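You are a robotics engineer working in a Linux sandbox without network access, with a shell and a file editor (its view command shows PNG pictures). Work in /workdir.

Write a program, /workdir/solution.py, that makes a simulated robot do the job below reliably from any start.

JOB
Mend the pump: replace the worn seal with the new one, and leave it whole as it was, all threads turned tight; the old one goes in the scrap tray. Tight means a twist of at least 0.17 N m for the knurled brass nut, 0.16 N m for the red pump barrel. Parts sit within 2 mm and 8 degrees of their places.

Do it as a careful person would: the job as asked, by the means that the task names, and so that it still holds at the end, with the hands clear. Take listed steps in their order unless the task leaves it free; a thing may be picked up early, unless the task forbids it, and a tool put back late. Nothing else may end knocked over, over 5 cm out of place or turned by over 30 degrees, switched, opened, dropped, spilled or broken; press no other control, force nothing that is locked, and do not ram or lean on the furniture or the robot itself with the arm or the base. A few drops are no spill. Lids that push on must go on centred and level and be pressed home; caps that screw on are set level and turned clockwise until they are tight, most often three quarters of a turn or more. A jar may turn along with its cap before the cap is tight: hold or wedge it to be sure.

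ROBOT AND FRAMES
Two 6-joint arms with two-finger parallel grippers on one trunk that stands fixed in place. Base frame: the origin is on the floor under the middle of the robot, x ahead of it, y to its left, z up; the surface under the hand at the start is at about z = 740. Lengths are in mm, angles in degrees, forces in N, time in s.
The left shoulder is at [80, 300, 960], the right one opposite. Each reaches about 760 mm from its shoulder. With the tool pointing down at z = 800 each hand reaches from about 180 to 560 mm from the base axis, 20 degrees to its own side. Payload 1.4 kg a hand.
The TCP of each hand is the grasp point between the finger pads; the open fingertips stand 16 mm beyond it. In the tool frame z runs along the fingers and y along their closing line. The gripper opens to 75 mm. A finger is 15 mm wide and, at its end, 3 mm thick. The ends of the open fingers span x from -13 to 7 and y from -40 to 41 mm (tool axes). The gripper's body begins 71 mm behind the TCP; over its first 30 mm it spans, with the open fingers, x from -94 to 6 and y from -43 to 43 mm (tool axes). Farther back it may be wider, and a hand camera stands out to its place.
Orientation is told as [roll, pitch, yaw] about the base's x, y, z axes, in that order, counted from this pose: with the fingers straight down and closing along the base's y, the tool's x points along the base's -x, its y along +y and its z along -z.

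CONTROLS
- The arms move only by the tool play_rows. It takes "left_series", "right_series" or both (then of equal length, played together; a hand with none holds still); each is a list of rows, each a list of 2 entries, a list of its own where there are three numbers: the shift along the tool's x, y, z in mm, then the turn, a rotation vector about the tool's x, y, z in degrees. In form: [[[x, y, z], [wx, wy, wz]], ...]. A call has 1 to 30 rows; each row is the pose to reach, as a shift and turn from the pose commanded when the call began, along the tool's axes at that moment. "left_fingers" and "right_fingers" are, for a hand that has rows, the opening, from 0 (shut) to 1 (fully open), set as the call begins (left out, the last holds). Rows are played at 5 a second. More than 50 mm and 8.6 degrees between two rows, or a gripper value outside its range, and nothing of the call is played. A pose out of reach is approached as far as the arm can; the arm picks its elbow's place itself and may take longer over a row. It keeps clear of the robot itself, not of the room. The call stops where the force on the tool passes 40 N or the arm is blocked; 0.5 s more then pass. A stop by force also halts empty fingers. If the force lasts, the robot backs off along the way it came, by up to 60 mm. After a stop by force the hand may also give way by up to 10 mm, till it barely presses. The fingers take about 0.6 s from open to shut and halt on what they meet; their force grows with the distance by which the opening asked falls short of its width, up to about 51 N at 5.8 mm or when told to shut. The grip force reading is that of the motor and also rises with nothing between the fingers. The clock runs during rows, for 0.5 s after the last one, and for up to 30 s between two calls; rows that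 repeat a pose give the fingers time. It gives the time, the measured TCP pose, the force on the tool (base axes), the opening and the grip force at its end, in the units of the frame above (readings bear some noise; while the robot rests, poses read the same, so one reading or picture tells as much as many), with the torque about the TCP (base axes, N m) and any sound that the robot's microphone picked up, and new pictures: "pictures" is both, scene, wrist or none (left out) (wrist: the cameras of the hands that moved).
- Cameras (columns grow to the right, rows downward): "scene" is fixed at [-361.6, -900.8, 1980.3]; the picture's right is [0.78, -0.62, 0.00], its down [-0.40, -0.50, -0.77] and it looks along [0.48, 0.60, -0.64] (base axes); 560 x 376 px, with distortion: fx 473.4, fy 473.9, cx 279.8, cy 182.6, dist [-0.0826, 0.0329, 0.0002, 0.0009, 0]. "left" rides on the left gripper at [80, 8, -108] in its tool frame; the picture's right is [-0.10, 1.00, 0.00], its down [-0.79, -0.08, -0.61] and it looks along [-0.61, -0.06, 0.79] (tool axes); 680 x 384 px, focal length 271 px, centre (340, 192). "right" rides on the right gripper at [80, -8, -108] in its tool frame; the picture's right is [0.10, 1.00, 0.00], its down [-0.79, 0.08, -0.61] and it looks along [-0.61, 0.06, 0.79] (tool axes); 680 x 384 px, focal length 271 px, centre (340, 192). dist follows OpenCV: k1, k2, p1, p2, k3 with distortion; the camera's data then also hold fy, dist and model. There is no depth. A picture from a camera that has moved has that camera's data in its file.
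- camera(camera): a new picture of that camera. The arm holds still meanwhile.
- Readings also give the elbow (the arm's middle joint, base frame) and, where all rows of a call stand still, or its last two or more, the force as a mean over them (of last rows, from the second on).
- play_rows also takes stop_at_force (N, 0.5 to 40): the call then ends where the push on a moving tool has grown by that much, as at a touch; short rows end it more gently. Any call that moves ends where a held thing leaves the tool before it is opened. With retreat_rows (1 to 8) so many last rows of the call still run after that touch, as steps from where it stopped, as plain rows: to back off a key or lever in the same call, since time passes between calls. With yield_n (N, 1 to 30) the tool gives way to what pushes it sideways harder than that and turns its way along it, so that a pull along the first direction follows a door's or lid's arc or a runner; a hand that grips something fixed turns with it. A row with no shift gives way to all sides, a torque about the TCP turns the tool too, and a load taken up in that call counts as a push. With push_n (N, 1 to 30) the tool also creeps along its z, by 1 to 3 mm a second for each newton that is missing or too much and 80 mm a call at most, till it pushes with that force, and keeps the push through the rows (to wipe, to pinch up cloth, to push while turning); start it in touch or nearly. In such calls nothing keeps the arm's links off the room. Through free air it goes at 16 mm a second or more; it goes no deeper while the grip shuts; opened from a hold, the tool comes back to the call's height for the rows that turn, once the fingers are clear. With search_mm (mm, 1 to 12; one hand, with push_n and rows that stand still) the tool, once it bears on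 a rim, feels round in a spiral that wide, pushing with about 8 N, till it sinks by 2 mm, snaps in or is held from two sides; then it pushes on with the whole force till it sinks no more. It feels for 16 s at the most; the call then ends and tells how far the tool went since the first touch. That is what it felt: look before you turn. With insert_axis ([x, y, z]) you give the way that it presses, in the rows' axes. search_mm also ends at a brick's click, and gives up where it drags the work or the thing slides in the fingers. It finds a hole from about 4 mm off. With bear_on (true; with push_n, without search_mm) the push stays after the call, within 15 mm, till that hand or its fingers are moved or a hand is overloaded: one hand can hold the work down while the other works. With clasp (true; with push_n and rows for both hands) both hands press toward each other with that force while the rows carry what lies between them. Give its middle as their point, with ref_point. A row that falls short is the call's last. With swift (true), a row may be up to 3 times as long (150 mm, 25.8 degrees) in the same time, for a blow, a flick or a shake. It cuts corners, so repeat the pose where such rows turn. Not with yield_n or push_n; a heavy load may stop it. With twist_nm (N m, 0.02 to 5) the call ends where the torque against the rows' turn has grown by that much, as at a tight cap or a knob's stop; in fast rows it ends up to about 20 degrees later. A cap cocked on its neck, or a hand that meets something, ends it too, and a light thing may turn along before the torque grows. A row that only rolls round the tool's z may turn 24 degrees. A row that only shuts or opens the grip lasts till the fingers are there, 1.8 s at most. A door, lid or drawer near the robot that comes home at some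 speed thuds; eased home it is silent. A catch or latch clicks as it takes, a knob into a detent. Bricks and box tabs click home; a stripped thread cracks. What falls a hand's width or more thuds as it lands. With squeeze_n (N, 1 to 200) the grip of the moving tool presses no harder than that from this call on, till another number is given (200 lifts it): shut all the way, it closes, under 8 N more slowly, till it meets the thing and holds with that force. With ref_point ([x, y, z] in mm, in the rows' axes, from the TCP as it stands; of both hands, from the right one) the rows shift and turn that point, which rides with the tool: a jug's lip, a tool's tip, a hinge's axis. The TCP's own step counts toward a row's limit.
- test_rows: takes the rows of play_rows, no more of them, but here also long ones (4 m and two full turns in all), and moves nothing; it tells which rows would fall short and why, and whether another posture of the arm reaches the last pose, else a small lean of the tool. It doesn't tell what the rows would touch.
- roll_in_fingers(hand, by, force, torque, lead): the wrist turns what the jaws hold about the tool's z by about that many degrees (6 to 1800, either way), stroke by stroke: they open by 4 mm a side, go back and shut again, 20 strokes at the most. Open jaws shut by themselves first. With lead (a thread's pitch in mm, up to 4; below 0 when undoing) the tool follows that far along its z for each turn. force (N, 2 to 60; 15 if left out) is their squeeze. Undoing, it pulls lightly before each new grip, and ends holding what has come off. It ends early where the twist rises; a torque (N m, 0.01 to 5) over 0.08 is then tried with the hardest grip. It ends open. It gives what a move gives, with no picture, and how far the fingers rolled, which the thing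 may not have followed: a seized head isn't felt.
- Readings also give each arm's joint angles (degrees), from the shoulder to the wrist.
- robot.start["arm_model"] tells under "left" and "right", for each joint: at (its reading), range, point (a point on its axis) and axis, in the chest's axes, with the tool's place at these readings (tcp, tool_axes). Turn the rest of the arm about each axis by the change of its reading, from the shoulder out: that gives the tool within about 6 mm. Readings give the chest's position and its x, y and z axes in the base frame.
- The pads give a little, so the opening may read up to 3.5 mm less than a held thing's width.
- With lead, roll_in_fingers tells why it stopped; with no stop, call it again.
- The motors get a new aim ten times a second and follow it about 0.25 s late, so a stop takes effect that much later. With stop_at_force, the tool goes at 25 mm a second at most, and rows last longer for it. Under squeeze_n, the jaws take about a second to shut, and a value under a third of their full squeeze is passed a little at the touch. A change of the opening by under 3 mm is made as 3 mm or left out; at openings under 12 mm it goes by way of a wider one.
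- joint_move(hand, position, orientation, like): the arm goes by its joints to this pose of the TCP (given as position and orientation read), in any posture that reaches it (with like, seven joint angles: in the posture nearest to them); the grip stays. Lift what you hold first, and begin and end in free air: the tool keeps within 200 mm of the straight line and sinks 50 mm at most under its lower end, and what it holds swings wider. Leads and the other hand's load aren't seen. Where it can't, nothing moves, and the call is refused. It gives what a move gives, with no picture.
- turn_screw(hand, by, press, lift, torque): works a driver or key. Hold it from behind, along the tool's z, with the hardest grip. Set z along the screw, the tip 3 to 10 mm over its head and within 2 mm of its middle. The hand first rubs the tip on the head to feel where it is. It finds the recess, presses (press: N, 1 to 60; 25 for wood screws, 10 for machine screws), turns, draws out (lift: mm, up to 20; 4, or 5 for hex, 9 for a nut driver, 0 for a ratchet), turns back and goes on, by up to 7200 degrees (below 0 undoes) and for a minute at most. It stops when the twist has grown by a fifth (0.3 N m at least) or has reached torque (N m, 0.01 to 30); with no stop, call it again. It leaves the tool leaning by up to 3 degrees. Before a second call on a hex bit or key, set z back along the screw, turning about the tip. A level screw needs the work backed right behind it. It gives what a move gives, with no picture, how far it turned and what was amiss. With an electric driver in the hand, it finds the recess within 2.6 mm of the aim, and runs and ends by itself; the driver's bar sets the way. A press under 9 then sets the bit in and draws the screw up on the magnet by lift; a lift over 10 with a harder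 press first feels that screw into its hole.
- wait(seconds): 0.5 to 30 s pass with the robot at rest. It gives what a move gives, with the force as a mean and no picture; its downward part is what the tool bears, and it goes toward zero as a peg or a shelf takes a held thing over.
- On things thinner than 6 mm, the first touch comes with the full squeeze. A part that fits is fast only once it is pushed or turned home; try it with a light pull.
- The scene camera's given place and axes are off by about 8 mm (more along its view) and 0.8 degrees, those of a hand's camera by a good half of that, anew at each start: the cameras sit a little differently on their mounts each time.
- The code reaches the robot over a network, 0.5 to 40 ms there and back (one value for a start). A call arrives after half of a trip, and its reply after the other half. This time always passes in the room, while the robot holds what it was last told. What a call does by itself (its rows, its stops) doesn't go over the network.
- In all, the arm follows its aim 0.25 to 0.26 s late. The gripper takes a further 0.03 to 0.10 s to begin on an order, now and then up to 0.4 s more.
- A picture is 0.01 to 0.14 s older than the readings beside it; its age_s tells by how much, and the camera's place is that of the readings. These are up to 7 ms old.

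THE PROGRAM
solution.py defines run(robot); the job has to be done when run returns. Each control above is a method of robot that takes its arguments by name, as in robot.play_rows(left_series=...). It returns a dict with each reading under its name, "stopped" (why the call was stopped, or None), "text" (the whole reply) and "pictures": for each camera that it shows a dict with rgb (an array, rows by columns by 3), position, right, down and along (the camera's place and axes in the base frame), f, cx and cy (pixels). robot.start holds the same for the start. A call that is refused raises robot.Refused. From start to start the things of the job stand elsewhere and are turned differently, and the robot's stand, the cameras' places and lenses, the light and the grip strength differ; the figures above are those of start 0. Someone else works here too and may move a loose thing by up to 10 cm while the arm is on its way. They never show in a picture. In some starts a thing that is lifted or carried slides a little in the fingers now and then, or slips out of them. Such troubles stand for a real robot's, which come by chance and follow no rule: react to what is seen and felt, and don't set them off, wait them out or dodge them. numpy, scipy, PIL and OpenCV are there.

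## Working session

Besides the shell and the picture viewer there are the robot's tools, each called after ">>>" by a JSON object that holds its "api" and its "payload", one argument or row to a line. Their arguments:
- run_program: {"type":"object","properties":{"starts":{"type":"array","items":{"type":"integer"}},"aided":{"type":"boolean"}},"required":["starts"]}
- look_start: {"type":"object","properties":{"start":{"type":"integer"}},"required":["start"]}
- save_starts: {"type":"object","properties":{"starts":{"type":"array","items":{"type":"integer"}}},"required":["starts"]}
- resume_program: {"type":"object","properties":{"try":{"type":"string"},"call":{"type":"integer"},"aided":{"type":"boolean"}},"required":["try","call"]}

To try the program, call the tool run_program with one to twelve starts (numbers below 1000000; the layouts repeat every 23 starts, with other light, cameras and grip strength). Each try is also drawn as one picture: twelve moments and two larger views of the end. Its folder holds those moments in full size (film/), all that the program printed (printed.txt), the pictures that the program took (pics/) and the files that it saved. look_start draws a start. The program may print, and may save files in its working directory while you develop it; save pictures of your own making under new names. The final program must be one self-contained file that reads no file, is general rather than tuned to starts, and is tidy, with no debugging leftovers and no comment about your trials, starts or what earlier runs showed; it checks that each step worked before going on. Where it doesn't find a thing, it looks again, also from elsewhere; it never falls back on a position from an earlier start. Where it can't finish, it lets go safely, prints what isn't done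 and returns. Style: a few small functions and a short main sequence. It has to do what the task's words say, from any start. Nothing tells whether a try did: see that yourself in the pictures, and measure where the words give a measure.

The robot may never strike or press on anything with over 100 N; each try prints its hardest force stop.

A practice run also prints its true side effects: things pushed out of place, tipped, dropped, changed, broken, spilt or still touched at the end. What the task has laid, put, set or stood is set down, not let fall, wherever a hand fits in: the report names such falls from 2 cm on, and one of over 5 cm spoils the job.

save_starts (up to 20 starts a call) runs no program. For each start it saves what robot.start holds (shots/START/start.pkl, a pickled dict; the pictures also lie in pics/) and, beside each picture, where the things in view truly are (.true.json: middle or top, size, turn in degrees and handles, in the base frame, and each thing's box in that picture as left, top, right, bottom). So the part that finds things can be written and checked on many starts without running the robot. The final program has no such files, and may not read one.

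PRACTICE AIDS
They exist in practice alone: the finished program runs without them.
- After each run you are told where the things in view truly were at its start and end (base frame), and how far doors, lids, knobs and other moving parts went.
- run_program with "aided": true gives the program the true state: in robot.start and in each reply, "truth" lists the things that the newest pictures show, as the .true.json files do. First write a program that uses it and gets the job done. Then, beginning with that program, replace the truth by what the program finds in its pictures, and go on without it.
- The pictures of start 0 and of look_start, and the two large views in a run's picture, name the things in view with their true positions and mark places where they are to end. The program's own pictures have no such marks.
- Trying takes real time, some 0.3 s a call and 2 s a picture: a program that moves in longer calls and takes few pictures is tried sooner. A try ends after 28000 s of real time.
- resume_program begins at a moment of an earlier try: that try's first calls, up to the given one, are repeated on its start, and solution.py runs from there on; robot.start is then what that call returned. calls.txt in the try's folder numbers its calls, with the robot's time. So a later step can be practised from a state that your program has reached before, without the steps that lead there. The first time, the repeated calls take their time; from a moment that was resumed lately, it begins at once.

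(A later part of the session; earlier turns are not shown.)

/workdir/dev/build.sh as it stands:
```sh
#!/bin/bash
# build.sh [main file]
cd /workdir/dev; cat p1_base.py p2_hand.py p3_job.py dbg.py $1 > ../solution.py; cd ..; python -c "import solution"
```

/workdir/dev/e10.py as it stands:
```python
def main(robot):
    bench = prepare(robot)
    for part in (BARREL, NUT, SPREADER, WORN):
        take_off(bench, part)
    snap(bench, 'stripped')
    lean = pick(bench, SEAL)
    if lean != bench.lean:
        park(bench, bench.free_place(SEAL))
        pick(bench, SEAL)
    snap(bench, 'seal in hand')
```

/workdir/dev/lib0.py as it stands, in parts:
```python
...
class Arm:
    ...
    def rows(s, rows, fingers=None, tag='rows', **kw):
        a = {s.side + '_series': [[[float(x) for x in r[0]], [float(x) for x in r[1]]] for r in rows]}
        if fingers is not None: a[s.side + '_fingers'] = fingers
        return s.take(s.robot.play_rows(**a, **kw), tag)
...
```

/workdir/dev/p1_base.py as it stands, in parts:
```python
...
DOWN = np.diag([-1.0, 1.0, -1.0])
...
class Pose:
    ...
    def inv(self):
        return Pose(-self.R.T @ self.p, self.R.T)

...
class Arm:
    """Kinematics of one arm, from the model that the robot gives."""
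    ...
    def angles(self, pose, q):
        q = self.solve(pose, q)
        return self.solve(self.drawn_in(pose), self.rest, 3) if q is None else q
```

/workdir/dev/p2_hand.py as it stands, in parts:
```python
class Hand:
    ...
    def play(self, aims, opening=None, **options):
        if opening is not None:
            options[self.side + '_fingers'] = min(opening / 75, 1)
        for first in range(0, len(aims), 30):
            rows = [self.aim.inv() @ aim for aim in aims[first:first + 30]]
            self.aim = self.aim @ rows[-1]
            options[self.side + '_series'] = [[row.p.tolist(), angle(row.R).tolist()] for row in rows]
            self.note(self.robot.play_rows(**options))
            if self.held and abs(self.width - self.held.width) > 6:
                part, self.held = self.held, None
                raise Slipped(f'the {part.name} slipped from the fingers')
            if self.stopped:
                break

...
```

>>> {"api": "run_program", "payload": {
  "starts": [1],
  "aided": true
}}

```text
start 1: the program ran to its end; ended at 87 s after 50 calls; force stops 0; side effects: none; picture: runs/013_start1/film.png
truly, at the start (base frame, mm): new seal middle [538.0, 7.0, 745.0], turned -40.0 degrees; red pump barrel middle [477.0, 105.0, 854.0], turned -90.0 degrees; scrap top [358.0, -49.0, 744.0], turned 162.0 degrees; brush wheel middle [437.0, -290.0, 756.0], turned -75.0 degrees; front orange clip middle [432.0, -433.0, 776.0], turned to 80.0 degrees (shut 0.0, open 80.0); brush wheel middle [517.0, -300.0, 756.0], turned -84.0 degrees; paddle wheel middle [512.0, -235.0, 756.0], turned -100.0 degrees; black handle middle [470.0, -180.0, 751.0], turned -86.0 degrees; blue cleaner tub middle [461.0, -425.0,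 764.0], turned -90.0 degrees; back orange clip middle [512.0, -433.0, 776.0], turned to 80.0 degrees (shut 0.0, open 80.0); yellow sponge middle [437.0, -550.0, 767.0], turned -76.0 degrees; scrap tray middle [358.0, -49.0, 751.0], turned 162.0 degrees; leaflet middle [726.0, -425.0, 873.0], turned -90.0 degrees; clear cleaner lid middle [517.0, -615.0, 758.0], turned -87.0 degrees; leaflet middle [739.0, 32.0, 873.0], turned -96.0 degrees
truly, at the end (base frame, mm): new seal middle [538.0, 7.0, 745.0], turned -40.0 degrees; red pump barrel middle [477.0, 105.0, 856.0], turned -2.0 degrees; scrap top [358.0, -49.0, 744.0], turned 162.0 degrees; front orange clip middle [432.0, -433.0, 776.0], turned to 80.0 degrees (shut 0.0, open 80.0); brush wheel middle [437.0, -290.0, 756.0], turned -75.0 degrees; scrap tray middle [358.0, -49.0, 751.0], turned 162.0 degrees; blue cleaner tub middle [461.0, -425.0, 764.0], turned -90.0 degrees; back orange clip middle [512.0, -433.0, 776.0], turned to 80.0 degrees (shut 0.0, open 80.0); leaflet middle [739.0, 32.0, 873.0], turned -96.0 degrees; yellow sponge middle [437.0, -550.0, 767.0], turned -76.0 degrees; brush wheel middle [517.0, -300.0, 756.0], turned -84.0 degrees; paddle wheel middle [512.0, -235.0, 756.0], turned -100.0 degrees; black handle middle [470.0, -180.0, 751.0], turned -86.0 degrees; clear cleaner lid middle [517.0, -615.0, 758.0], turned -87.0 degrees; leaflet middle [726.0, -425.0, 873.0], turned -90.0 degrees; thirteen tooth sprocket middle [445.0, -752.0, 777.0], turned -112.0 degrees
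truly, parts that move: front orange clip turns from 0 (shut) to 80 (open) degrees: 80 at the start, 80 to 80 on the way, 80 at the end; back orange clip turns from 0 (shut) to 80 (open) degrees: 80 at the start, 80 to 80 on the way, 80 at the end
)[0], 4))
    ~~~~~~~~~^^^^^^^^^^^^^^^^^^^^^^^^^^^^^^^^^^^^^^^^^^^^^^^^^^^^^^^^^^^^^^^^^^^
  File "solution.py", line 386, in play
    options[self.side + '_series'] = [[row.p.tolist(), angle(row.R).tolist()] for row in rows]
                                                       ~~~~~^^^^^^^
  File "solution.py", line 31, in angle
    return Rotation.from_matrix(matrix).as_rotvec(degrees=True)
           ~~~~~~~~~~~~~~~~~~~~^^^^^^^^
  File "scipy/spatial/transform/_rotation.pyx", line 1143, in scipy.spatial.transform._rotation.Rotation.from_matrix
ValueError: Non-positive determinant (left-handed or null coordinate frame) in rotation matrix 0: [[ 0. -0.  0.]
 [-0.  0. -0.]
 [ 0. -0.  0.]].

real 72 cpu 4 pics 12 last take_off barrel
```

```bash
cd /workdir && cut -c1-210 runs/013_start1/trace.txt | head -130
```

```text
   0.0 l prepare                  p=[397.4 301.2 885.6] o=[ 0.6 -0.3 -0.7] miss=[0. 0. 0.] F=[-0.5, -0.9, -0.2] Tz=-0.01 w=74.9 g=0.0
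   0.0 r prepare                  p=[ 398.  -300.8  884.6] o=[ 0.7 -0.5  0. ] miss=[0. 0. 0.] F=[-0.2, 0.3, -0.1] Tz=-0.01 w=74.9 g=0.0
   1.6 r go<prepare               p=[ 309.  -370.7  933.5] o=[ 0.4 -0.4 -0.2] miss=[-1.  -0.1  1.1] F=[4.0, 0.5, -0.1] Tz=-0.09 w=74.9 g=0.1
   3.1 l go<prepare               p=[286.8 320.2 885.9] o=[ 0.2  6.3 -0. ] miss=[ 1.9 -0.2  0.3] F=[-0.3, -1.9, -0.3] Tz=0.08 w=74.9 g=0.1
       pic 0 calibrate<prepare
       pic 1 calibrate<prepare
         fit calibrate 1.0 d [ 2.61 -0.24  4.26] [-0.06 -0.12 -0.29]
         fit calibrate 1.0 d [ 2.61 -0.24 -3.73] [-0.07 -0.12 -0.29]
         fit calibrate 1.0 d [  2.61  -0.25 -11.73] [-0.06 -0.12 -0.29]
   4.5 l go<travel<travel         p=[287.5 320.5 950.5] o=[0.2 6.1 0. ] miss=[ 1.2 -0.5  0.9] F=[0.4, -1.8, -3.2] Tz=0.09 w=74.9 g=0.0
   6.2 l go<travel<travel         p=[296.3 290.6 970.9] o=[ -0.1  -7.8 -10.1] miss=[ 0.9 -0.1 -0.1] F=[4.3, -1.1, 3.1] Tz=0.12 w=74.9 g=0.0
       pic 2 outlooks<find_pump<prepare
   7.2 l go<travel<travel         p=[296.5 290.1 970.7] o=[  0.   -7.7 -10.2] miss=[0.7 0.4 0.1] F=[4.5, 0.4, 1.5] Tz=0.05 w=74.9 g=0.0
   9.7 l go<travel<travel         p=[324.2 132.2 990.6] o=[ -0.4 -14.7 -24.7] miss=[ 2.5 -0.7 -0. ] F=[-2.7, 3.2, -1.5] Tz=-0.07 w=74.9 g=0.1
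       pic 3 outlooks<find_pump<prepare
         search pump 0.7 [470.4 103.2] 0 truth ([477.0, 105.0, 854.0], -90.0, 0)
         fit find_pump 0.89 d [ 6.16 -1.54 -5.91] [ 0.69  0.54 -2.45]
         error [-2.33  3.11  4.12] [-0.7  -0.52  0.  ] true [321.87 135.31 994.72]
  10.8 l go<travel<travel         p=[321.9 135.4 994.7] o=[ -0.8 -15.5 -24.6] miss=[ 2.5 -0.8 -0. ] F=[-3.2, 1.9, -1.8] Tz=-0.09 w=74.9 g=0.0
  13.3 l go<travel<travel         p=[452.3 114.  950. ] o=[ -0.  -21.7 -25.1] miss=[ 2.2 -1.8  0.4] F=[-4.8, 1.8, -1.0] Tz=0.01 w=74.9 g=0.1
       pic 4 locate<find_pump<prepare
         fit anchor 0.86 d [-0.09  6.88  1.3 ] [ 0.03 -0.03  0.42]
         error [-2.07 -3.48  2.84] [-0.73 -0.49 -0.42] true [452.53 107.42 948.74]
         error [0.74 1.65 2.83] [ 0.06 -0.85  0.15] true [454.6  110.9  948.74]
==== SNAP take_off barrel 13.3
  14.2 l go<travel<travel         p=[456.3 110.  952.8] o=[ -0.1 -22.2 -22.8] miss=[ 0.5 -0.9 -0.7] F=[-3.8, 0.6, -0.3] Tz=0.08 w=74.9 g=0.0
  17.6 l go<travel<travel         p=[297.3 290.3 970.6] o=[ 0.  -7.8 -9.7] miss=[-0.1  0.2  0.1] F=[3.5, -1.4, 0.9] Tz=0.05 w=74.9 g=0.1
       pic 5 outlooks<survey<free_place
         fit anchor 0.87 d [ 2.49 -2.04 -5.1 ] [ 0.03  1.46 -0.47]
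         search scrap tray 0.82 [372. -48.] 10 truth ([358.0, -49.0, 751.0], 162.0, 0)
         search scrap tray 0.82 [372. -48.] 10 truth ([358.0, -49.0, 751.0], 162.0, 0)
  19.2 l go<travel<travel         p=[297.4 290.3 970.6] o=[ 0.  -7.8 -9.7] miss=[-0.2  0.2  0.1] F=[3.2, -1.6, 0.6] Tz=0.02 w=74.9 g=0.0
  21.8 l go<travel<travel         p=[325.9 130.4 989.7] o=[ -0.4 -14.9 -24.9] miss=[0.7 1.1 0.8] F=[-1.0, 2.1, -1.4] Tz=-0.08 w=74.9 g=0.1
       pic 6 outlooks<survey<free_place
         fit anchor 0.92 d [ 1.7  -0.54 -0.96] [ 0.19 -0.13 -0.25]
         search scrap tray 1.0 [361.33 -56.33] -30 truth ([358.0, -49.0, 751.0], 162.0, 0)
         search new seal 1.0 [540.   8.] -90 truth ([538.0, 7.0, 745.0], -40.0, 0)
         search scrap tray 1.0 [361.33 -56.33] -30 truth ([358.0, -49.0, 751.0], 162.0, 0)
  23.6 l go<travel<travel         p=[325.9 130.4 989.7] o=[ -0.4 -14.9 -24.9] miss=[0.7 1.1 0.8] F=[-1.1, 2.0, -0.9] Tz=-0.08 w=74.9 g=0.0
  27.3 l go<travel<travel         p=[478.9 111.4 944.8] o=[  0.  -15.  -99.7] miss=[ 0.6 -1.5 -0.8] F=[-5.2, 0.6, -1.8] Tz=0.08 w=56.9 g=0.1
       pic 7 locate<reach_for<unscrew
         fit anchor 0.85 d [-0.46  1.27  1.28] [ 0.15 -0.12 -0.47]
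         error [1.58 0.92 1.55] [-0.08 -0.73  0.62] true [479.7  110.66 943.46]
  29.1 l go<reach_for<unscrew     p=[477.9 109.9 887.2] o=[ -0.5 -14.9 -99.5] miss=[1.6 0.  4.4] F=[-1.3, 1.2, -0.9] Tz=0.02 w=56.9 g=0.0
       pic 8 locate<seize<unscrew
         fit anchor 0.84 d [-0.48 -1.65  0.61] [-0.22  0.03  0.05]
         error [1.98 2.01 0.96] [ 0.14 -0.76  0.58] true [478.3  110.97 886.59]
  30.0 l settle<seize<unscrew     p=[478.9 110.5 887.4] o=[ -0.3 -14.8 -99.7] miss=[ 0.6 -0.6  2.2] F=[0.0, -0.2, -2.4] Tz=0.08 w=56.9 g=0.0
  30.9 l settle<seize<unscrew     p=[480.8 108.8 890.1] o=[   0.6  -15.1 -100. ] miss=[-1.3  1.1 -0.5] F=[12.2, -5.2, 1.1] Tz=0.02 w=56.9 g=0.1
  31.7 l settle<seize<unscrew     p=[480.7 110.9 889.3] o=[  0.4 -15.  -99.7] miss=[-1.2 -1.   0.3] F=[1.3, -0.5, 0.1] Tz=0.0 w=56.9 g=0.0
  32.4 l settle<seize<unscrew     p=[477.9 110.8 889.2] o=[ -0.2 -14.9 -99.7] miss=[ 1.6 -0.9  0.4] F=[2.9, -2.5, -0.3] Tz=-0.01 w=56.9 g=0.0
  33.3 l settle<seize<unscrew     p=[481.1 110.2 889.4] o=[  0.6 -15.  -99.8] miss=[-1.6 -0.3  0.2] F=[3.4, -1.5, 0.9] Tz=0.02 w=56.9 g=0.0
  34.0 l settle<seize<unscrew     p=[477.1 110.1 888.4] o=[ -0.2 -14.9 -99.8] miss=[ 2.4 -0.2  1.2] F=[-3.6, 1.9, -2.1] Tz=-0.01 w=56.9 g=0.1
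  35.5 l grip<seize<unscrew       p=[479.3 109.9 888.6] o=[  0.3 -14.9 -99.9] miss=[0.2 0.  1. ] F=[2.4, -0.6, -0.6] Tz=0.0 w=34.3 g=58.0
  42.0 l go<swing<unscrew         p=[475.7 102.1 889.2] o=[  0.  -14.7  49.6] miss=[0.8 1.4 1. ] F=[-1.2, 0.6, -0.2] Tz=-0.08 w=34.3 g=57.8 part=[477.8 104.5  49.6]
  43.0 l release<unscrew<take_off p=[475.7 101.7 889. ] o=[ -0.1 -14.7  49.9] miss=[0.8 1.8 1.2] F=[-0.7, 1.1, -0.9] Tz=-0.09 w=58.1 g=0.0
  49.5 l go<swing<unscrew         p=[480.  111.7 892.4] o=[  0.3 -14.8 -99.7] miss=[-0.5 -1.8 -2.2] F=[-11.8, 4.1, -2.8] Tz=0.11 w=58.1 g=0.0
       pic 9 locate<seize<unscrew
         fit anchor 0.8 d [-0.04  1.2  -0.13] [-0.04  0.16 -0.08]
         error [1.59 0.69 1.09] [ 0.18 -0.92  0.65] true [479.61 110.35 892.5 ]
  50.6 l settle<seize<unscrew     p=[479.6 109.3 891.7] o=[  0.6 -14.8 -99.7] miss=[-0.1  0.6 -1.5] F=[-4.3, 1.2, 0.9] Tz=0.03 w=58.1 g=0.1
  52.1 l grip<seize<unscrew       p=[479.2 109.8 889.8] o=[  0.2 -14.6 -99.7] miss=[0.3 0.2 0.4] F=[-3.7, 1.7, -0.2] Tz=-0.01 w=33.9 g=57.9
  58.7 l go<swing<unscrew         p=[475.1 100.6 890.9] o=[ -0.2 -14.8  49.7] miss=[ 1.4  2.9 -0. ] F=[-5.4, 2.7, -2.0] Tz=-0.03 w=33.9 g=56.9 part=[477.5 102.9  51.3]
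  60.0 l release<unscrew<take_off p=[474.9 100.2 891. ] o=[ -0.3 -14.7  49.6] miss=[ 1.6  3.3 -0.1] F=[0.0, 0.2, 0.6] Tz=-0.02 w=58.1 g=0.0
  66.6 l go<swing<unscrew         p=[479.8 110.  893. ] o=[  0.4 -15.1 -99.9] miss=[-0.3 -0.  -2.2] F=[-11.8, 4.7, -3.7] Tz=0.02 w=58.1 g=0.0
       pic 10 locate<seize<unscrew
         fit anchor 0.79 d [-0.56 -0.23  0.13] [0.1  0.09 0.01]
         error [1.9  1.2  0.96] [ 0.08 -1.01  0.64] true [480.13 110.46 892.87]
  67.7 l settle<seize<unscrew     p=[478.8 110.2 891.9] o=[   0.1  -15.1 -100. ] miss=[ 0.7 -0.3 -1. ] F=[0.2, 0.1, -0.5] Tz=0.04 w=58.1 g=0.1
  69.2 l grip<seize<unscrew       p=[479.4 110.  890.6] o=[  -0.  -15. -100.] miss=[ 0.1 -0.1  0.3] F=[-4.7, 1.4, 0.2] Tz=-0.02 w=34.3 g=58.2
  75.7 l go<swing<unscrew         p=[474.8 101.  891.5] o=[ -0.5 -14.3  49.5] miss=[ 1.7  2.5 -0.1] F=[-6.7, 3.4, -0.6] Tz=-0.11 w=34.3 g=57.8 part=[477.1 102.3  51.9]
  77.5 l release<unscrew<take_off p=[475.  100.4 891.7] o=[ -0.6 -14.2  49.4] miss=[ 1.5  3.1 -0.3] F=[0.7, -0.2, -0.1] Tz=0.01 w=58.1 g=0.1
  84.1 l go<swing<unscrew         p=[475.7 106.4 894.2] o=[  0.3 -15.  -99.7] miss=[ 3.8  3.5 -2.7] F=[1.4, -1.3, 0.6] Tz=0.09 w=58.1 g=0.1
       pic 11 locate<seize<unscrew
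         fit anchor 0.8 d [0.89 0.25 0.11] [ 0.12 -0.19  0.01]
         error [1.53 1.27 0.86] [-0.04 -0.82  0.63] true [475.36 106.43 894.08]
  85.2 l settle<seize<unscrew     p=[476.6 106.4 893.1] o=[  0.3 -15.2 -99.5] miss=[ 2.9  3.5 -1.6] F=[-1.4, -0.2, 1.8] Tz=-0.01 w=58.1 g=0.0
  86.2 l settle<seize<unscrew     p=[476.3 106.6 893.1] o=[  0.2 -15.2 -99.1] miss=[ 3.2  3.3 -1.6] F=[-0.7, -0.8, 2.2] Tz=-0.02 w=58.1 g=0.1
  87.1 l settle<seize<unscrew     p=[476.2 106.4 893.2] o=[  0.2 -15.2 -99.1] miss=[ 3.3  3.5 -1.7] F=[-0.6, 0.0, 0.5] Tz=-0.01 w=58.1 g=0.2
Traceback (most recent call last):
  File "solution.py", line 852, in run
    try: (globals().get('main') or _run)(spy)
         ~~~~~~~~~~~~~~~~~~~~~~~~~~~~~~~^^^^^
  File "solution.py", line 860, in main
    take_off(bench, part)
    ~~~~~~~~^^^^^^^^^^^^^
  File "solution.py", line 845, in wrapped
    snap(bench, name + ' ' + ' '.join(getattr(x, 'name', '') for x in a)); return f(bench, *a, **k)
                                                                                  ~^^^^^^^^^^^^^^^^
  File "solution.py", line 739, in take_off
    unscrew(bench, part)
    ~~~~~~~^^^^^^^^^^^^^
  File "solution.py", line 709, in unscrew
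    seize(bench, part, hold, 200, yaws[0])
    ~~~~~^^^^^^^^^^^^^^^^^^^^^^^^^^^^^^^^^
  File "solution.py", line 673, in seize
    hand.settle(bench.on_axis(bench.mounted[part], yaw) @ hold, 1.3)
    ~~~~~~~~~~~^^^^^^^^^^^^^^^^^^^^^^^^^^^^^^^^^^^^^^^^^^^^^^^^^^^^^
  File "solution.py", line 419, in settle
    self.play(self.aim.steps_to(self.arm.forward(now + miss + self.lead)[0], 4))
    ~~~~~~~~~^^^^^^^^^^^^^^^^^^^^^^^^^^^^^^^^^^^^^^^^^^^^^^^^^^^^^^^^^^^^^^^^^^^
  File "solution.py", line 386, in play
    options[self.side + '_series'] = [[row.p.tolist(), angle(row.R).tolist()] for row in rows]
                                                       ~~~~~^^^^^^^
  File "solution.py", line 31, in angle
    return Rotation.from_matrix(matrix).as_rotvec(degrees=True)
           ~~~~~~~~~~~~~~~~~~~~^^^^^^^^
  File "scipy/spatial/transform/_rotation.pyx", line 1143, in scipy.spatial.transform._rotation.Rotation.from_matrix
ValueError: Non-positive determinant (left-handed or null coordinate frame) in rotation matrix 0: [[ 0. -0.  0.]
 [-0.  0. -0.]
 [ 0. -0.  0.]].
```

```bash
cd /workdir/dev && python - <<'E'
import re
s=open('p2_hand.py').read()
s=s.replace("""            rows = [self.aim.inv() @ aim for aim in aims[first:first + 30]]
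            self.aim = self.aim @ rows[-1]
""","""            rows = [self.aim.inv() @ aim for aim in aims[first:first + 30]]
            self.aim = aims[first + len(rows) - 1]
""")
open('p2_hand.py','w').write(s)
E
./build.sh e10.py
cat > rl2.py <<'E'
import sys, pickle, glob, importlib.util
import numpy as np, cv2
np.set_printoptions(suppress=True, linewidth=220)
ns={}
exec(''.join(open('/workdir/dev/'+f).read() for f in ('p1_base.py','p2_hand.py','p3_job.py')), globals())
def load(run):
    d=pickle.load(open(sorted(glob.glob(f'/workdir/runs/{run}*/log.pkl'))[0],'rb'))
    for p in d['pics']: p['pic']['rgb']=cv2.imdecode(np.frombuffer(p['pic']['rgb'],np.uint8),1)[...,::-1].copy()
    return d
START=pickle.load(open('/workdir/shots/1/start.pkl','rb'))
E
cat > jq.py <<'E'
# joint-level view of a run: jq.py run t0 t1
from rl2 import *
d=load(sys.argv[1]); arm=Arm(START,'left')
for e in d['log']:
    r=e['r']
    if e['side']=='left' and float(sys.argv[2])<=r['time']<=float(sys.argv[3]):
        q=np.array(r['left_joint angles'])[arm.used]
        read=Pose(r['left_position'],Rotation.from_euler('xyz',r['left_orientation'],degrees=True).as_matrix()@DOWN)
        qa=arm.angles(Pose(*e['aim']),q); qr=arm.angles(read,q)
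        print(r['time'],e['tag'][:14].ljust(14),'q',np.round(qr,2),'lead',np.round(qa-qr,2),'miss',np.round(e['goal']-read.p,1))
E
python jq.py 013 27 90
```

```text
27.3 go<travel<trav q [ 24.27  45.76  48.1   83.06  75.11 -77.45] lead [-0.18  0.04 -0.06 -0.26 -0.53 -0.43] miss [ 0.6 -1.5 -0.8]
29.1 go<reach_for<u q [ 24.5   44.93  62.39  70.07  75.21 -77.64] lead [-0.32 -0.65 -0.15  0.06 -0.08 -0.71] miss [1.6 0.  4.4]
30.0 settle<seize<u q [ 24.5   44.87  62.3   70.02  75.15 -77.68] lead [-0.09 -0.99  0.01 -0.38  0.02 -0.31] miss [ 0.6 -0.6  2.2]
30.9 settle<seize<u q [ 24.56  44.41  62.52  69.36  75.04 -77.69] lead [-0.01 -0.8  -0.21  0.18  0.13 -0.15] miss [-1.3  1.1 -0.5]
31.7 settle<seize<u q [ 24.35  44.4   62.71  69.37  75.1  -77.65] lead [ 0.03 -0.56 -0.3   0.55  0.   -0.11] miss [-1.2 -1.   0.3]
32.4 settle<seize<u q [ 24.49  44.4   62.71  69.96  75.07 -77.66] lead [ 0.14 -0.61 -0.15  0.15  0.02 -0.04] miss [ 1.6 -0.9  0.4]
33.3 settle<seize<u q [ 24.42  44.35  62.78  69.16  75.14 -77.63] lead [ 0.23 -0.61 -0.14  0.19 -0.05 -0.06] miss [-1.6 -0.3  0.2]
34.0 settle<seize<u q [ 24.61  44.29  63.09  69.69  75.08 -77.64] lead [ 0.15 -0.58 -0.38 -0.    0.04 -0.02] miss [ 2.4 -0.2  1.2]
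35.5 grip<seize<uns q [ 24.56  44.31  63.02  69.27  75.17 -77.67] lead [ 0.2  -0.6  -0.32  0.41 -0.06  0.01] miss [0.2 0.  1. ]
42.0 go<swing<unscr q [ 25.6   44.59  62.39  69.68 103.75  71.84] lead [ 0.19  0.48 -0.68  0.64  0.79  0.88] miss [0.8 1.4 1. ]
43.0 release<unscre q [ 25.63  44.55  62.49  69.59 103.74  72.15] lead [ 0.16  0.51 -0.79  0.73  0.8   0.56] miss [0.8 1.8 1.2]
49.5 go<swing<unscr q [ 24.36  44.24  62.27  70.11  75.27 -77.68] lead [-0.14  0.94 -0.77  0.51 -0.75 -0.54] miss [-0.5 -1.8 -2.2]
50.6 settle<seize<u q [ 24.48  44.25  62.44  69.83  75.29 -77.63] lead [-0.04  1.23 -0.55  0.38 -0.4  -0.32] miss [-0.1  0.6 -1.5]
52.1 grip<seize<uns q [ 24.46  44.63  62.2   70.11  75.31 -77.76] lead [-0.02  0.85 -0.32  0.09 -0.41 -0.19] miss [0.3 0.2 0.4]
58.7 go<swing<unscr q [ 25.59  44.46  62.27  69.86 103.62  71.81] lead [-0.01  0.66 -0.78  0.68  0.79  0.62] miss [ 1.4  2.9 -0. ]
60.0 release<unscre q [ 25.6   44.37  62.41  69.73 103.49  71.7 ] lead [-0.02  0.75 -0.91  0.81  0.92  0.73] miss [ 1.6  3.3 -0.1]
66.6 go<swing<unscr q [ 24.27  44.42  61.85  70.49  74.94 -78.08] lead [-0.26  0.87 -0.66  0.52 -0.53 -0.41] miss [-0.3 -0.  -2.2]
67.7 settle<seize<u q [ 24.35  44.6   61.76  70.79  74.86 -78.11] lead [ 0.04  0.97 -0.27  0.26 -0.19 -0.18] miss [ 0.7 -0.3 -1. ]
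69.2 grip<seize<uns q [ 24.37  44.94  61.45  70.87  74.93 -78.12] lead [ 0.02  0.63  0.03  0.18 -0.26 -0.17] miss [ 0.1 -0.1  0.3]
75.7 go<swing<unscr q [ 25.47  44.2   62.54  69.7  103.16  71.46] lead [ 0.03  1.14 -1.48  1.15  1.3   0.9 ] miss [ 1.7  2.5 -0.1]
77.5 release<unscre q [ 25.48  44.24  62.43  69.69 103.03  71.35] lead [ 0.02  1.09 -1.36  1.16  1.44  1.  ] miss [ 1.5  3.1 -0.3]
84.1 go<swing<unscr q [ 24.99  43.9   62.45  70.36  75.05 -77.09] lead [-0.09  0.69 -0.15  0.18 -0.51 -0.52] miss [ 3.8  3.5 -2.7]
85.2 settle<seize<u q [ 24.94  43.98  62.54  69.98  75.1  -76.99] lead [-0.01  0.27  0.38 -0.16 -0.41  0.33] miss [ 2.9  3.5 -1.6]
86.2 settle<seize<u q [ 24.93  43.96  62.58  69.96  75.1  -76.61] lead [ 0.01  0.24  0.44 -0.31 -0.37  0.44] miss [ 3.2  3.3 -1.6]
87.1 settle<seize<u q [ 24.95  43.95  62.57  69.97  75.1  -76.59] lead [-0.02  0.22  0.5  -0.41 -0.36  0.66] miss [ 3.3  3.5 -1.7]
```

>>> {"api": "run_program", "payload": {
  "starts": [1],
  "aided": true
}}

```text
start 1: the program ran to its end; ended at 678 s after 357 calls; force stops 0; side effects: none; picture: runs/014_start1/film.png
truly, at the start (base frame, mm): new seal middle [538.0, 7.0, 745.0], turned -40.0 degrees; red pump barrel middle [477.0, 105.0, 854.0], turned -90.0 degrees; scrap top [358.0, -49.0, 744.0], turned 162.0 degrees; brush wheel middle [437.0, -290.0, 756.0], turned -75.0 degrees; front orange clip middle [432.0, -433.0, 776.0], turned to 80.0 degrees (shut 0.0, open 80.0); brush wheel middle [517.0, -300.0, 756.0], turned -84.0 degrees; paddle wheel middle [512.0, -235.0, 756.0], turned -100.0 degrees; black handle middle [470.0, -180.0, 751.0], turned -86.0 degrees; blue cleaner tub middle [461.0, -425.0, 764.0], turned -90.0 degrees; back orange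 clip middle [512.0, -433.0, 776.0], turned to 80.0 degrees (shut 0.0, open 80.0); yellow sponge middle [437.0, -550.0, 767.0], turned -76.0 degrees; scrap tray middle [358.0, -49.0, 751.0], turned 162.0 degrees; leaflet middle [726.0, -425.0, 873.0], turned -90.0 degrees; clear cleaner lid middle [517.0, -615.0, 758.0], turned -87.0 degrees; leaflet middle [739.0, 32.0, 873.0], turned -96.0 degrees
truly, at the end (base frame, mm): new seal middle [523.0, 13.0, 745.0], turned -2.0 degrees; white spreader middle [319.0, 190.0, 748.0], turned -92.0 degrees; knurled brass nut middle [300.0, 111.0, 744.0], turned -125.0 degrees; worn seal middle [362.0, -47.0, 749.0], turned -122.0 degrees; scrap top [358.0, -49.0, 744.0], turned 162.0 degrees; scrap tray middle [358.0, -49.0, 751.0], turned 162.0 degrees; front orange clip middle [432.0, -433.0, 776.0], turned to 80.0 degrees (shut 0.0, open 80.0); leaflet middle [739.0, 32.0, 873.0], turned -96.0 degrees; black handle middle [470.0, -180.0, 751.0], turned -86.0 degrees; brush wheel middle [437.0, -290.0, 756.0], turned -75.0 degrees; blue cleaner tub middle [461.0, -425.0, 764.0], turned -90.0 degrees; paddle wheel middle [512.0, -235.0, 756.0], turned -100.0 degrees; back orange clip middle [512.0, -433.0, 776.0], turned to 80.0 degrees (shut 0.0, open 80.0); yellow sponge middle [437.0, -550.0, 767.0], turned -76.0 degrees; brush wheel middle [517.0, -300.0, 756.0], turned -84.0 degrees; clear cleaner lid middle [517.0, -615.0, 758.0], turned -87.0 degrees
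truly, parts that move: front orange clip turns from 0 (shut) to 80 (open) degrees: 80 at the start, 80 to 80 on the way, 80 at the end; back orange clip turns from 0 (shut) to 80 (open) degrees: 80 at the start, 80 to 80 on the way, 80 at the end
Traceback (most recent call last):
  File "solution.py", line 852, in run
    try: (globals().get('main') or _run)(spy)
         ~~~~~~~~~~~~~~~~~~~~~~~~~~~~~~~^^^^^
  File "solution.py", line 862, in main
    lean = pick(bench, SEAL)
  File "solution.py", line 629, in pick
    raise Trouble(f'the {part.name} cannot be taken')
<run_path>.Trouble: the new seal cannot be taken

real 574 cpu 30 pics 68 last stripped
```

```bash
cd /workdir && grep -n SNAP runs/014_start1/trace.txt; awk '/SNAP stripped/{f=1} f' runs/014_start1/trace.txt | grep -v "search scrap\|error" | cut -c1-190 | head -90
```

```text
25:==== SNAP take_off barrel 13.4
130:==== SNAP draw_off barrel 178.4
138:==== SNAP take_off nut 192.8
289:==== SNAP draw_off nut 455.8
297:==== SNAP take_off spreader 468.3
328:==== SNAP draw_off spreader 489.5
336:==== SNAP take_off worn seal 501.5
348:==== SNAP draw_off worn seal 509.7
361:==== SNAP stripped 525.3
==== SNAP stripped 525.3
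 526.7 l go<travel<travel         p=[360.9 -41.9 909.2] o=[  0.1 -14.4 -49.9] miss=[-0.4 -1.6  5.8] F=[-1.2, 2.3, -3.9] Tz=0.0 w=39.4 g=0.1
 531.2 l go<travel<travel         p=[296.9 291.9 969.5] o=[  0.5  -7.9 -10.2] miss=[ 0.3 -1.4  1.2] F=[6.3, -3.0, 2.7] Tz=0.12 w=74.9 g=0.1
       pic 43 outlooks<survey<pick
         fit anchor 0.83 d [ 5.75  2.57 -2.82] [0.1  0.79 0.22]
         search barrel 0.83 [383. 371.] -60 truth ([393.0, 369.0, 804.0], 62.0, 0)
         search nut 1.0 [298. 114.] -90 truth ([300.0, 111.0, 744.0], -125.0, 0)
         search spreader 1.0 [320. 192.] -90 truth ([319.0, 190.0, 748.0], -92.0, 0)
 533.4 l go<travel<travel         p=[296.8 291.8 969.4] o=[  0.5  -7.8 -10.2] miss=[ 0.4 -1.3  1.3] F=[3.8, -2.0, 1.0] Tz=0.09 w=74.9 g=0.0
 535.9 l go<travel<travel         p=[326.7 131.5 989.5] o=[ -0.2 -14.9 -24.7] miss=[-0.   0.   1.1] F=[-3.8, 3.3, -1.7] Tz=-0.07 w=74.9 g=0.1
       pic 44 outlooks<survey<pick
         fit anchor 0.89 d [3.5  3.9  0.04] [ 0.12 -0.22  0.21]
         search new seal 1.0 [541.   7.] -90 truth ([538.0, 7.0, 745.0], -40.0, 0)
         search nut 0.52 [ 510. -244.] -90 truth ([300.0, 111.0, 744.0], -125.0, 0)
         search spreader 1.0 [596.44  72.44] -70 truth None
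 538.3 l go<travel<travel         p=[326.7 131.5 989.5] o=[ -0.2 -14.9 -24.7] miss=[-0.   0.   1.1] F=[-3.1, 3.0, -1.9] Tz=-0.07 w=74.9 g=0.1
 543.3 l go<travel<travel         p=[535.7   6.9 825.1] o=[ -0.2 -22.  -16.4] miss=[ 1.   1.3 -2.1] F=[2.7, -2.8, 0.0] Tz=-0.04 w=49.9 g=0.0
       pic 45 recheck<pick
         search new seal 1.0 [544.  10.] -90 truth ([538.0, 7.0, 745.0], -40.0, 0)
         fit recheck 0.95 d [-1.61  0.24  0.72] [0.35 0.88 0.  ]
 544.5 l go<pick                  p=[539.1   9.8 781.9] o=[ -0.4 -22.3 -16.1] miss=[-1.   1.7 -3.2] F=[0.6, -1.6, 1.9] Tz=0.02 w=49.9 g=0.1
       pic 46 recheck<pick
         fit recheck 0.92 d [-0.77 -0.31 -0.68] [ 0.55  1.39 -0.  ]
 545.7 l go<pick                  p=[537.7  10.2 764.8] o=[ -0.4 -22.  -16.1] miss=[-0.3  0.9 -2.8] F=[-0.7, 0.3, 1.5] Tz=0.05 w=49.9 g=0.1
 546.7 l settle<pick              p=[538.    9.9 760.3] o=[ -0.4 -22.  -16.1] miss=[-0.6  1.2 -2.3] F=[-3.2, 2.0, 3.2] Tz=-0.02 w=49.9 g=0.0
 547.4 l settle<pick              p=[538.    9.8 760.2] o=[ -0.3 -21.8 -16. ] miss=[-0.6  1.3 -2.2] F=[-8.1, 2.9, 2.4] Tz=0.0 w=49.9 g=0.1
 548.2 l settle<pick              p=[538.    9.9 760.3] o=[ -0.4 -21.9 -16. ] miss=[-0.6  1.2 -2.3] F=[-6.1, 3.1, 1.9] Tz=-0.02 w=49.9 g=0.1
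 548.9 l settle<pick              p=[538.  10. 760.] o=[ -0.2 -21.7 -16.1] miss=[-0.6  1.1 -2. ] F=[-9.9, 5.2, 2.5] Tz=0.04 w=49.9 g=0.0
 549.7 l settle<pick              p=[538.1  10.  760.3] o=[ -0.2 -21.8 -16.1] miss=[-0.7  1.1 -2.3] F=[-6.5, 3.9, 2.5] Tz=0.03 w=49.9 g=0.0
 550.4 l settle<pick              p=[538.1  10.1 760.2] o=[ -0.2 -21.7 -16.1] miss=[-0.7  1.  -2.2] F=[-7.3, 2.7, 1.8] Tz=0.03 w=49.9 g=0.1
       pic 47 recheck<pick
         fit recheck 0.88 d [-0.12 -0.3   0.31] [ 0.44  0.9  -0.  ]
 553.0 l grip<pick                p=[539.2  12.  760.1] o=[ -0.1 -21.5 -15.9] miss=[-1.8 -0.9 -2.1] F=[-6.6, 3.6, 2.3] Tz=0.03 w=14.8 g=20.5
 555.0 l release<pick             p=[539.2  11.2 761.2] o=[ -0.1 -21.6 -16. ] miss=[-1.8 -0.1 -3.2] F=[-0.1, 0.0, 0.0] Tz=0.04 w=63.2 g=0.0
 557.0 l go<travel<travel         p=[519.3  27.6 908.2] o=[ -0.  -21.4 -15.9] miss=[-2.4 -3.9  6.9] F=[5.9, -1.9, 0.0] Tz=-0.03 w=63.2 g=0.1
 561.2 l go<travel<travel         p=[297.2 291.2 968.9] o=[  0.3  -7.9 -10. ] miss=[-0.  -0.7  1.8] F=[4.9, -1.6, 2.3] Tz=0.04 w=74.9 g=0.0
       pic 48 outlooks<survey<pick
         fit anchor 0.84 d [ 7.73  1.03 -4.34] [-0.44  0.08  0.18]
         search barrel 0.83 [383.2 374.4] -60 truth ([393.0, 369.0, 804.0], 62.0, 0)
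         search nut 1.0 [299. 112.] -90 truth ([300.0, 111.0, 744.0], -125.0, 0)
         search spreader 1.0 [318.67 189.33] -90 truth ([319.0, 190.0, 748.0], -92.0, 0)
 563.4 l go<travel<travel         p=[297.2 291.2 968.9] o=[  0.3  -7.9 -10. ] miss=[-0.  -0.7  1.8] F=[3.6, -1.6, 2.6] Tz=0.03 w=74.9 g=0.0
 566.0 l go<travel<travel         p=[326.8 130.3 989. ] o=[ -0.2 -14.7 -24.9] miss=[-0.1  1.2  1.6] F=[-3.5, 2.6, -1.9] Tz=-0.11 w=74.9 g=0.0
       pic 49 outlooks<survey<pick
         fit anchor 0.88 d [4.31 3.97 0.31] [ 0.09 -0.68  0.37]
         search new seal 1.0 [539.2   9.6] -90 truth ([539.0, 9.0, 745.0], -33.0, 0)
         search nut 0.47 [ 506. -246.] -30 truth ([300.0, 111.0, 744.0], -125.0, 0)
         search spreader 1.0 [594.22  71.56] -80 truth None
 568.4 l go<travel<travel         p=[326.8 130.3 989. ] o=[ -0.2 -14.7 -24.9] miss=[-0.1  1.2  1.6] F=[-3.4, 3.8, -1.5] Tz=-0.09 w=74.9 g=0.1
 573.6 l go<travel<travel         p=[535.1   9.9 826.7] o=[ -0.5 -22.4 -15.9] miss=[-0.2  0.9 -3.7] F=[-0.2, -0.9, 2.5] Tz=-0.09 w=49.1 g=0.0
       pic 50 recheck<pick
         search new seal 1.0 [543.43  10.86] -90 truth ([539.0, 9.0, 745.0], -33.0, 0)
         fit recheck 0.97 d [-0.61  1.22 -0.44] [0.21 0.97 0.  ]
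 575.0 l go<pick                  p=[540.   12.6 781.6] o=[ -0.3 -22.4 -15.8] miss=[-1.4  0.7 -4.1] F=[0.0, 0.0, 1.2] Tz=0.06 w=49.1 g=0.0
       pic 51 recheck<pick
         fit recheck 0.98 d [-0.78 -0.92  0.89] [ 0.38  1.43 -0.  ]
 576.2 l go<pick                  p=[538.8  12.3 765.1] o=[ -0.3 -22.3 -15.9] miss=[-1.   0.1 -2.7] F=[1.6, -0.9, 1.1] Tz=-0.01 w=49.1 g=0.1
 577.2 l settle<pick              p=[538.9  11.5 759.9] o=[ -0.4 -22.2 -15.9] miss=[-1.1  0.9 -1.5] F=[-10.3, 6.6, 3.1] Tz=0.03 w=49.1 g=0.2
 577.9 l settle<pick              p=[539.   11.3 760.3] o=[ -0.3 -22.3 -15.9] miss=[-1.2  1.1 -1.9] F=[-2.3, 0.9, 2.8] Tz=0.01 w=49.1 g=0.0
 578.7 l settle<pick              p=[539.2  12.  759.8] o=[ -0.3 -22.  -15.9] miss=[-1.4  0.4 -1.4] F=[-12.7, 7.4, 2.2] Tz=0.02 w=49.1 g=0.2
 579.5 l settle<pick              p=[539.4  12.5 760. ] o=[ -0.3 -22.  -15.8] miss=[-1.6 -0.1 -1.6] F=[-5.7, 3.8, 3.9] Tz=0.04 w=49.1 g=0.0
 580.3 l settle<pick              p=[538.5  11.  760.2] o=[ -0.3 -22.  -16. ] miss=[-0.7  1.4 -1.8] F=[-6.0, 3.2, 2.3] Tz=0.03 w=49.1 g=0.1
 581.0 l settle<pick              p=[539.2  12.2 760. ] o=[ -0.3 -22.  -15.9] miss=[-1.4  0.2 -1.6] F=[-6.1, 2.1, 3.1] Tz=0.04 w=49.1 g=0.0
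       pic 52 recheck<pick
         fit recheck 0.87 d [-0.48 -0.61 -0.25] [ 0.46  1.26 -0.  ]
 583.4 l grip<pick                p=[539.3  12.7 760.1] o=[ -0.1 -22.  -15.9] miss=[-1.5 -0.3 -1.7] F=[-5.9, 4.2, 2.7] Tz=0.01 w=15.2 g=17.3
 584.6 l release<pick             p=[538.6   9.9 760.5] o=[ -0.8 -22.  -15.8] miss=[-0.8  2.5 -2.1] F=[1.3, -1.9, 2.7] Tz=-0.01 w=64.4 g=0.0
 586.6 l go<travel<travel         p=[520.3  23.5 908. ] o=[ -0.6 -21.8 -15.9] miss=[-3.   1.4  7.1] F=[4.5, -2.0, -0.3] Tz=0.02 w=64.4 g=0.1
 591.8 l go<travel<travel         p=[297.8 291.2 969.3] o=[ 0.4 -8.2 -9.8] miss=[-0.6 -0.7  1.4] F=[1.2, -2.7, 0.6] Tz=0.08 w=74.5 g=0.0
       pic 53 outlooks<survey<pick
         fit anchor 0.88 d [ 6.47  2.15 -3.04] [-0.16  0.29  0.25]
         search barrel 0.83 [386. 369.] -50 truth ([393.0, 369.0, 804.0], 62.0, 0)
         search nut 1.0 [298. 114.] -90 truth ([300.0, 111.0, 744.0], -125.0, 0)
         search spreader 1.0 [320. 190.] -90 truth ([319.0, 190.0, 748.0], -92.0, 0)
 593.9 l go<travel<travel         p=[297.8 291.1 969.3] o=[ 0.4 -8.2 -9.8] miss=[-0.6 -0.6  1.4] F=[2.9, -1.2, 0.7] Tz=0.04 w=74.5 g=0.0
 596.4 l go<travel<travel         p=[326.7 131.  989.6] o=[ -0.1 -15.2 -24.9] miss=[-0.   0.5  1. ] F=[-3.4, 3.0, -3.1] Tz=-0.02 w=74.5 g=0.0
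       pic 54 outlooks<survey<pick
         fit anchor 0.9 d [ 4.06  3.66 -0.46] [ 0.13 -0.39  0.13]
         search new seal 1.0 [542.67  10.67] -90 truth ([539.0, 10.0, 745.0], -32.0, 0)
         search nut 0.58 [ 512. -244.] -40 truth None
         search spreader 0.92 [596.   71.5] -90 truth None
 598.9 l go<travel<travel         p=[326.7 131.  989.6] o=[ -0.1 -15.2 -24.9] miss=[-0.   0.5  1. ] F=[-3.3, 2.6, -2.1] Tz=-0.07 w=74.5 g=0.0
 604.0 l go<travel<travel         p=[540.8   9.6 825.9] o=[ -0.2 -22.9 -15.9] miss=[-2.4  2.3 -2.9] F=[-11.1, 5.6, 0.2] Tz=-0.06 w=48.4 g=0.0
       pic 55 recheck<pick
         search new seal 1.0 [543.  13.] -90 truth ([539.0, 10.0, 745.0], -32.0, 0)
         fit recheck 0.97 d [-0.06  0.45 -0.3 ] [ 0.08  0.98 -0.  ]
 605.5 l go<pick                  p=[539.5  15.6 779.8] o=[ -0.1 -22.2 -15.6] miss=[-0.8 -1.  -2.1] F=[-8.7, 5.8, 2.5] Tz=0.06 w=48.4 g=0.1
       pic 56 recheck<pick
         fit recheck 0.94 d [-0.64 -1.15  0.28] [ 0.38  1.14 -0.  ]
 606.7 l go<pick                  p=[539.9  14.7 765.1] o=[ -0.1 -22.2 -15.7] miss=[-1.9 -1.2 -3.2] F=[-6.4, 4.5, 2.9] Tz=0.03 w=48.4 g=0.0
```

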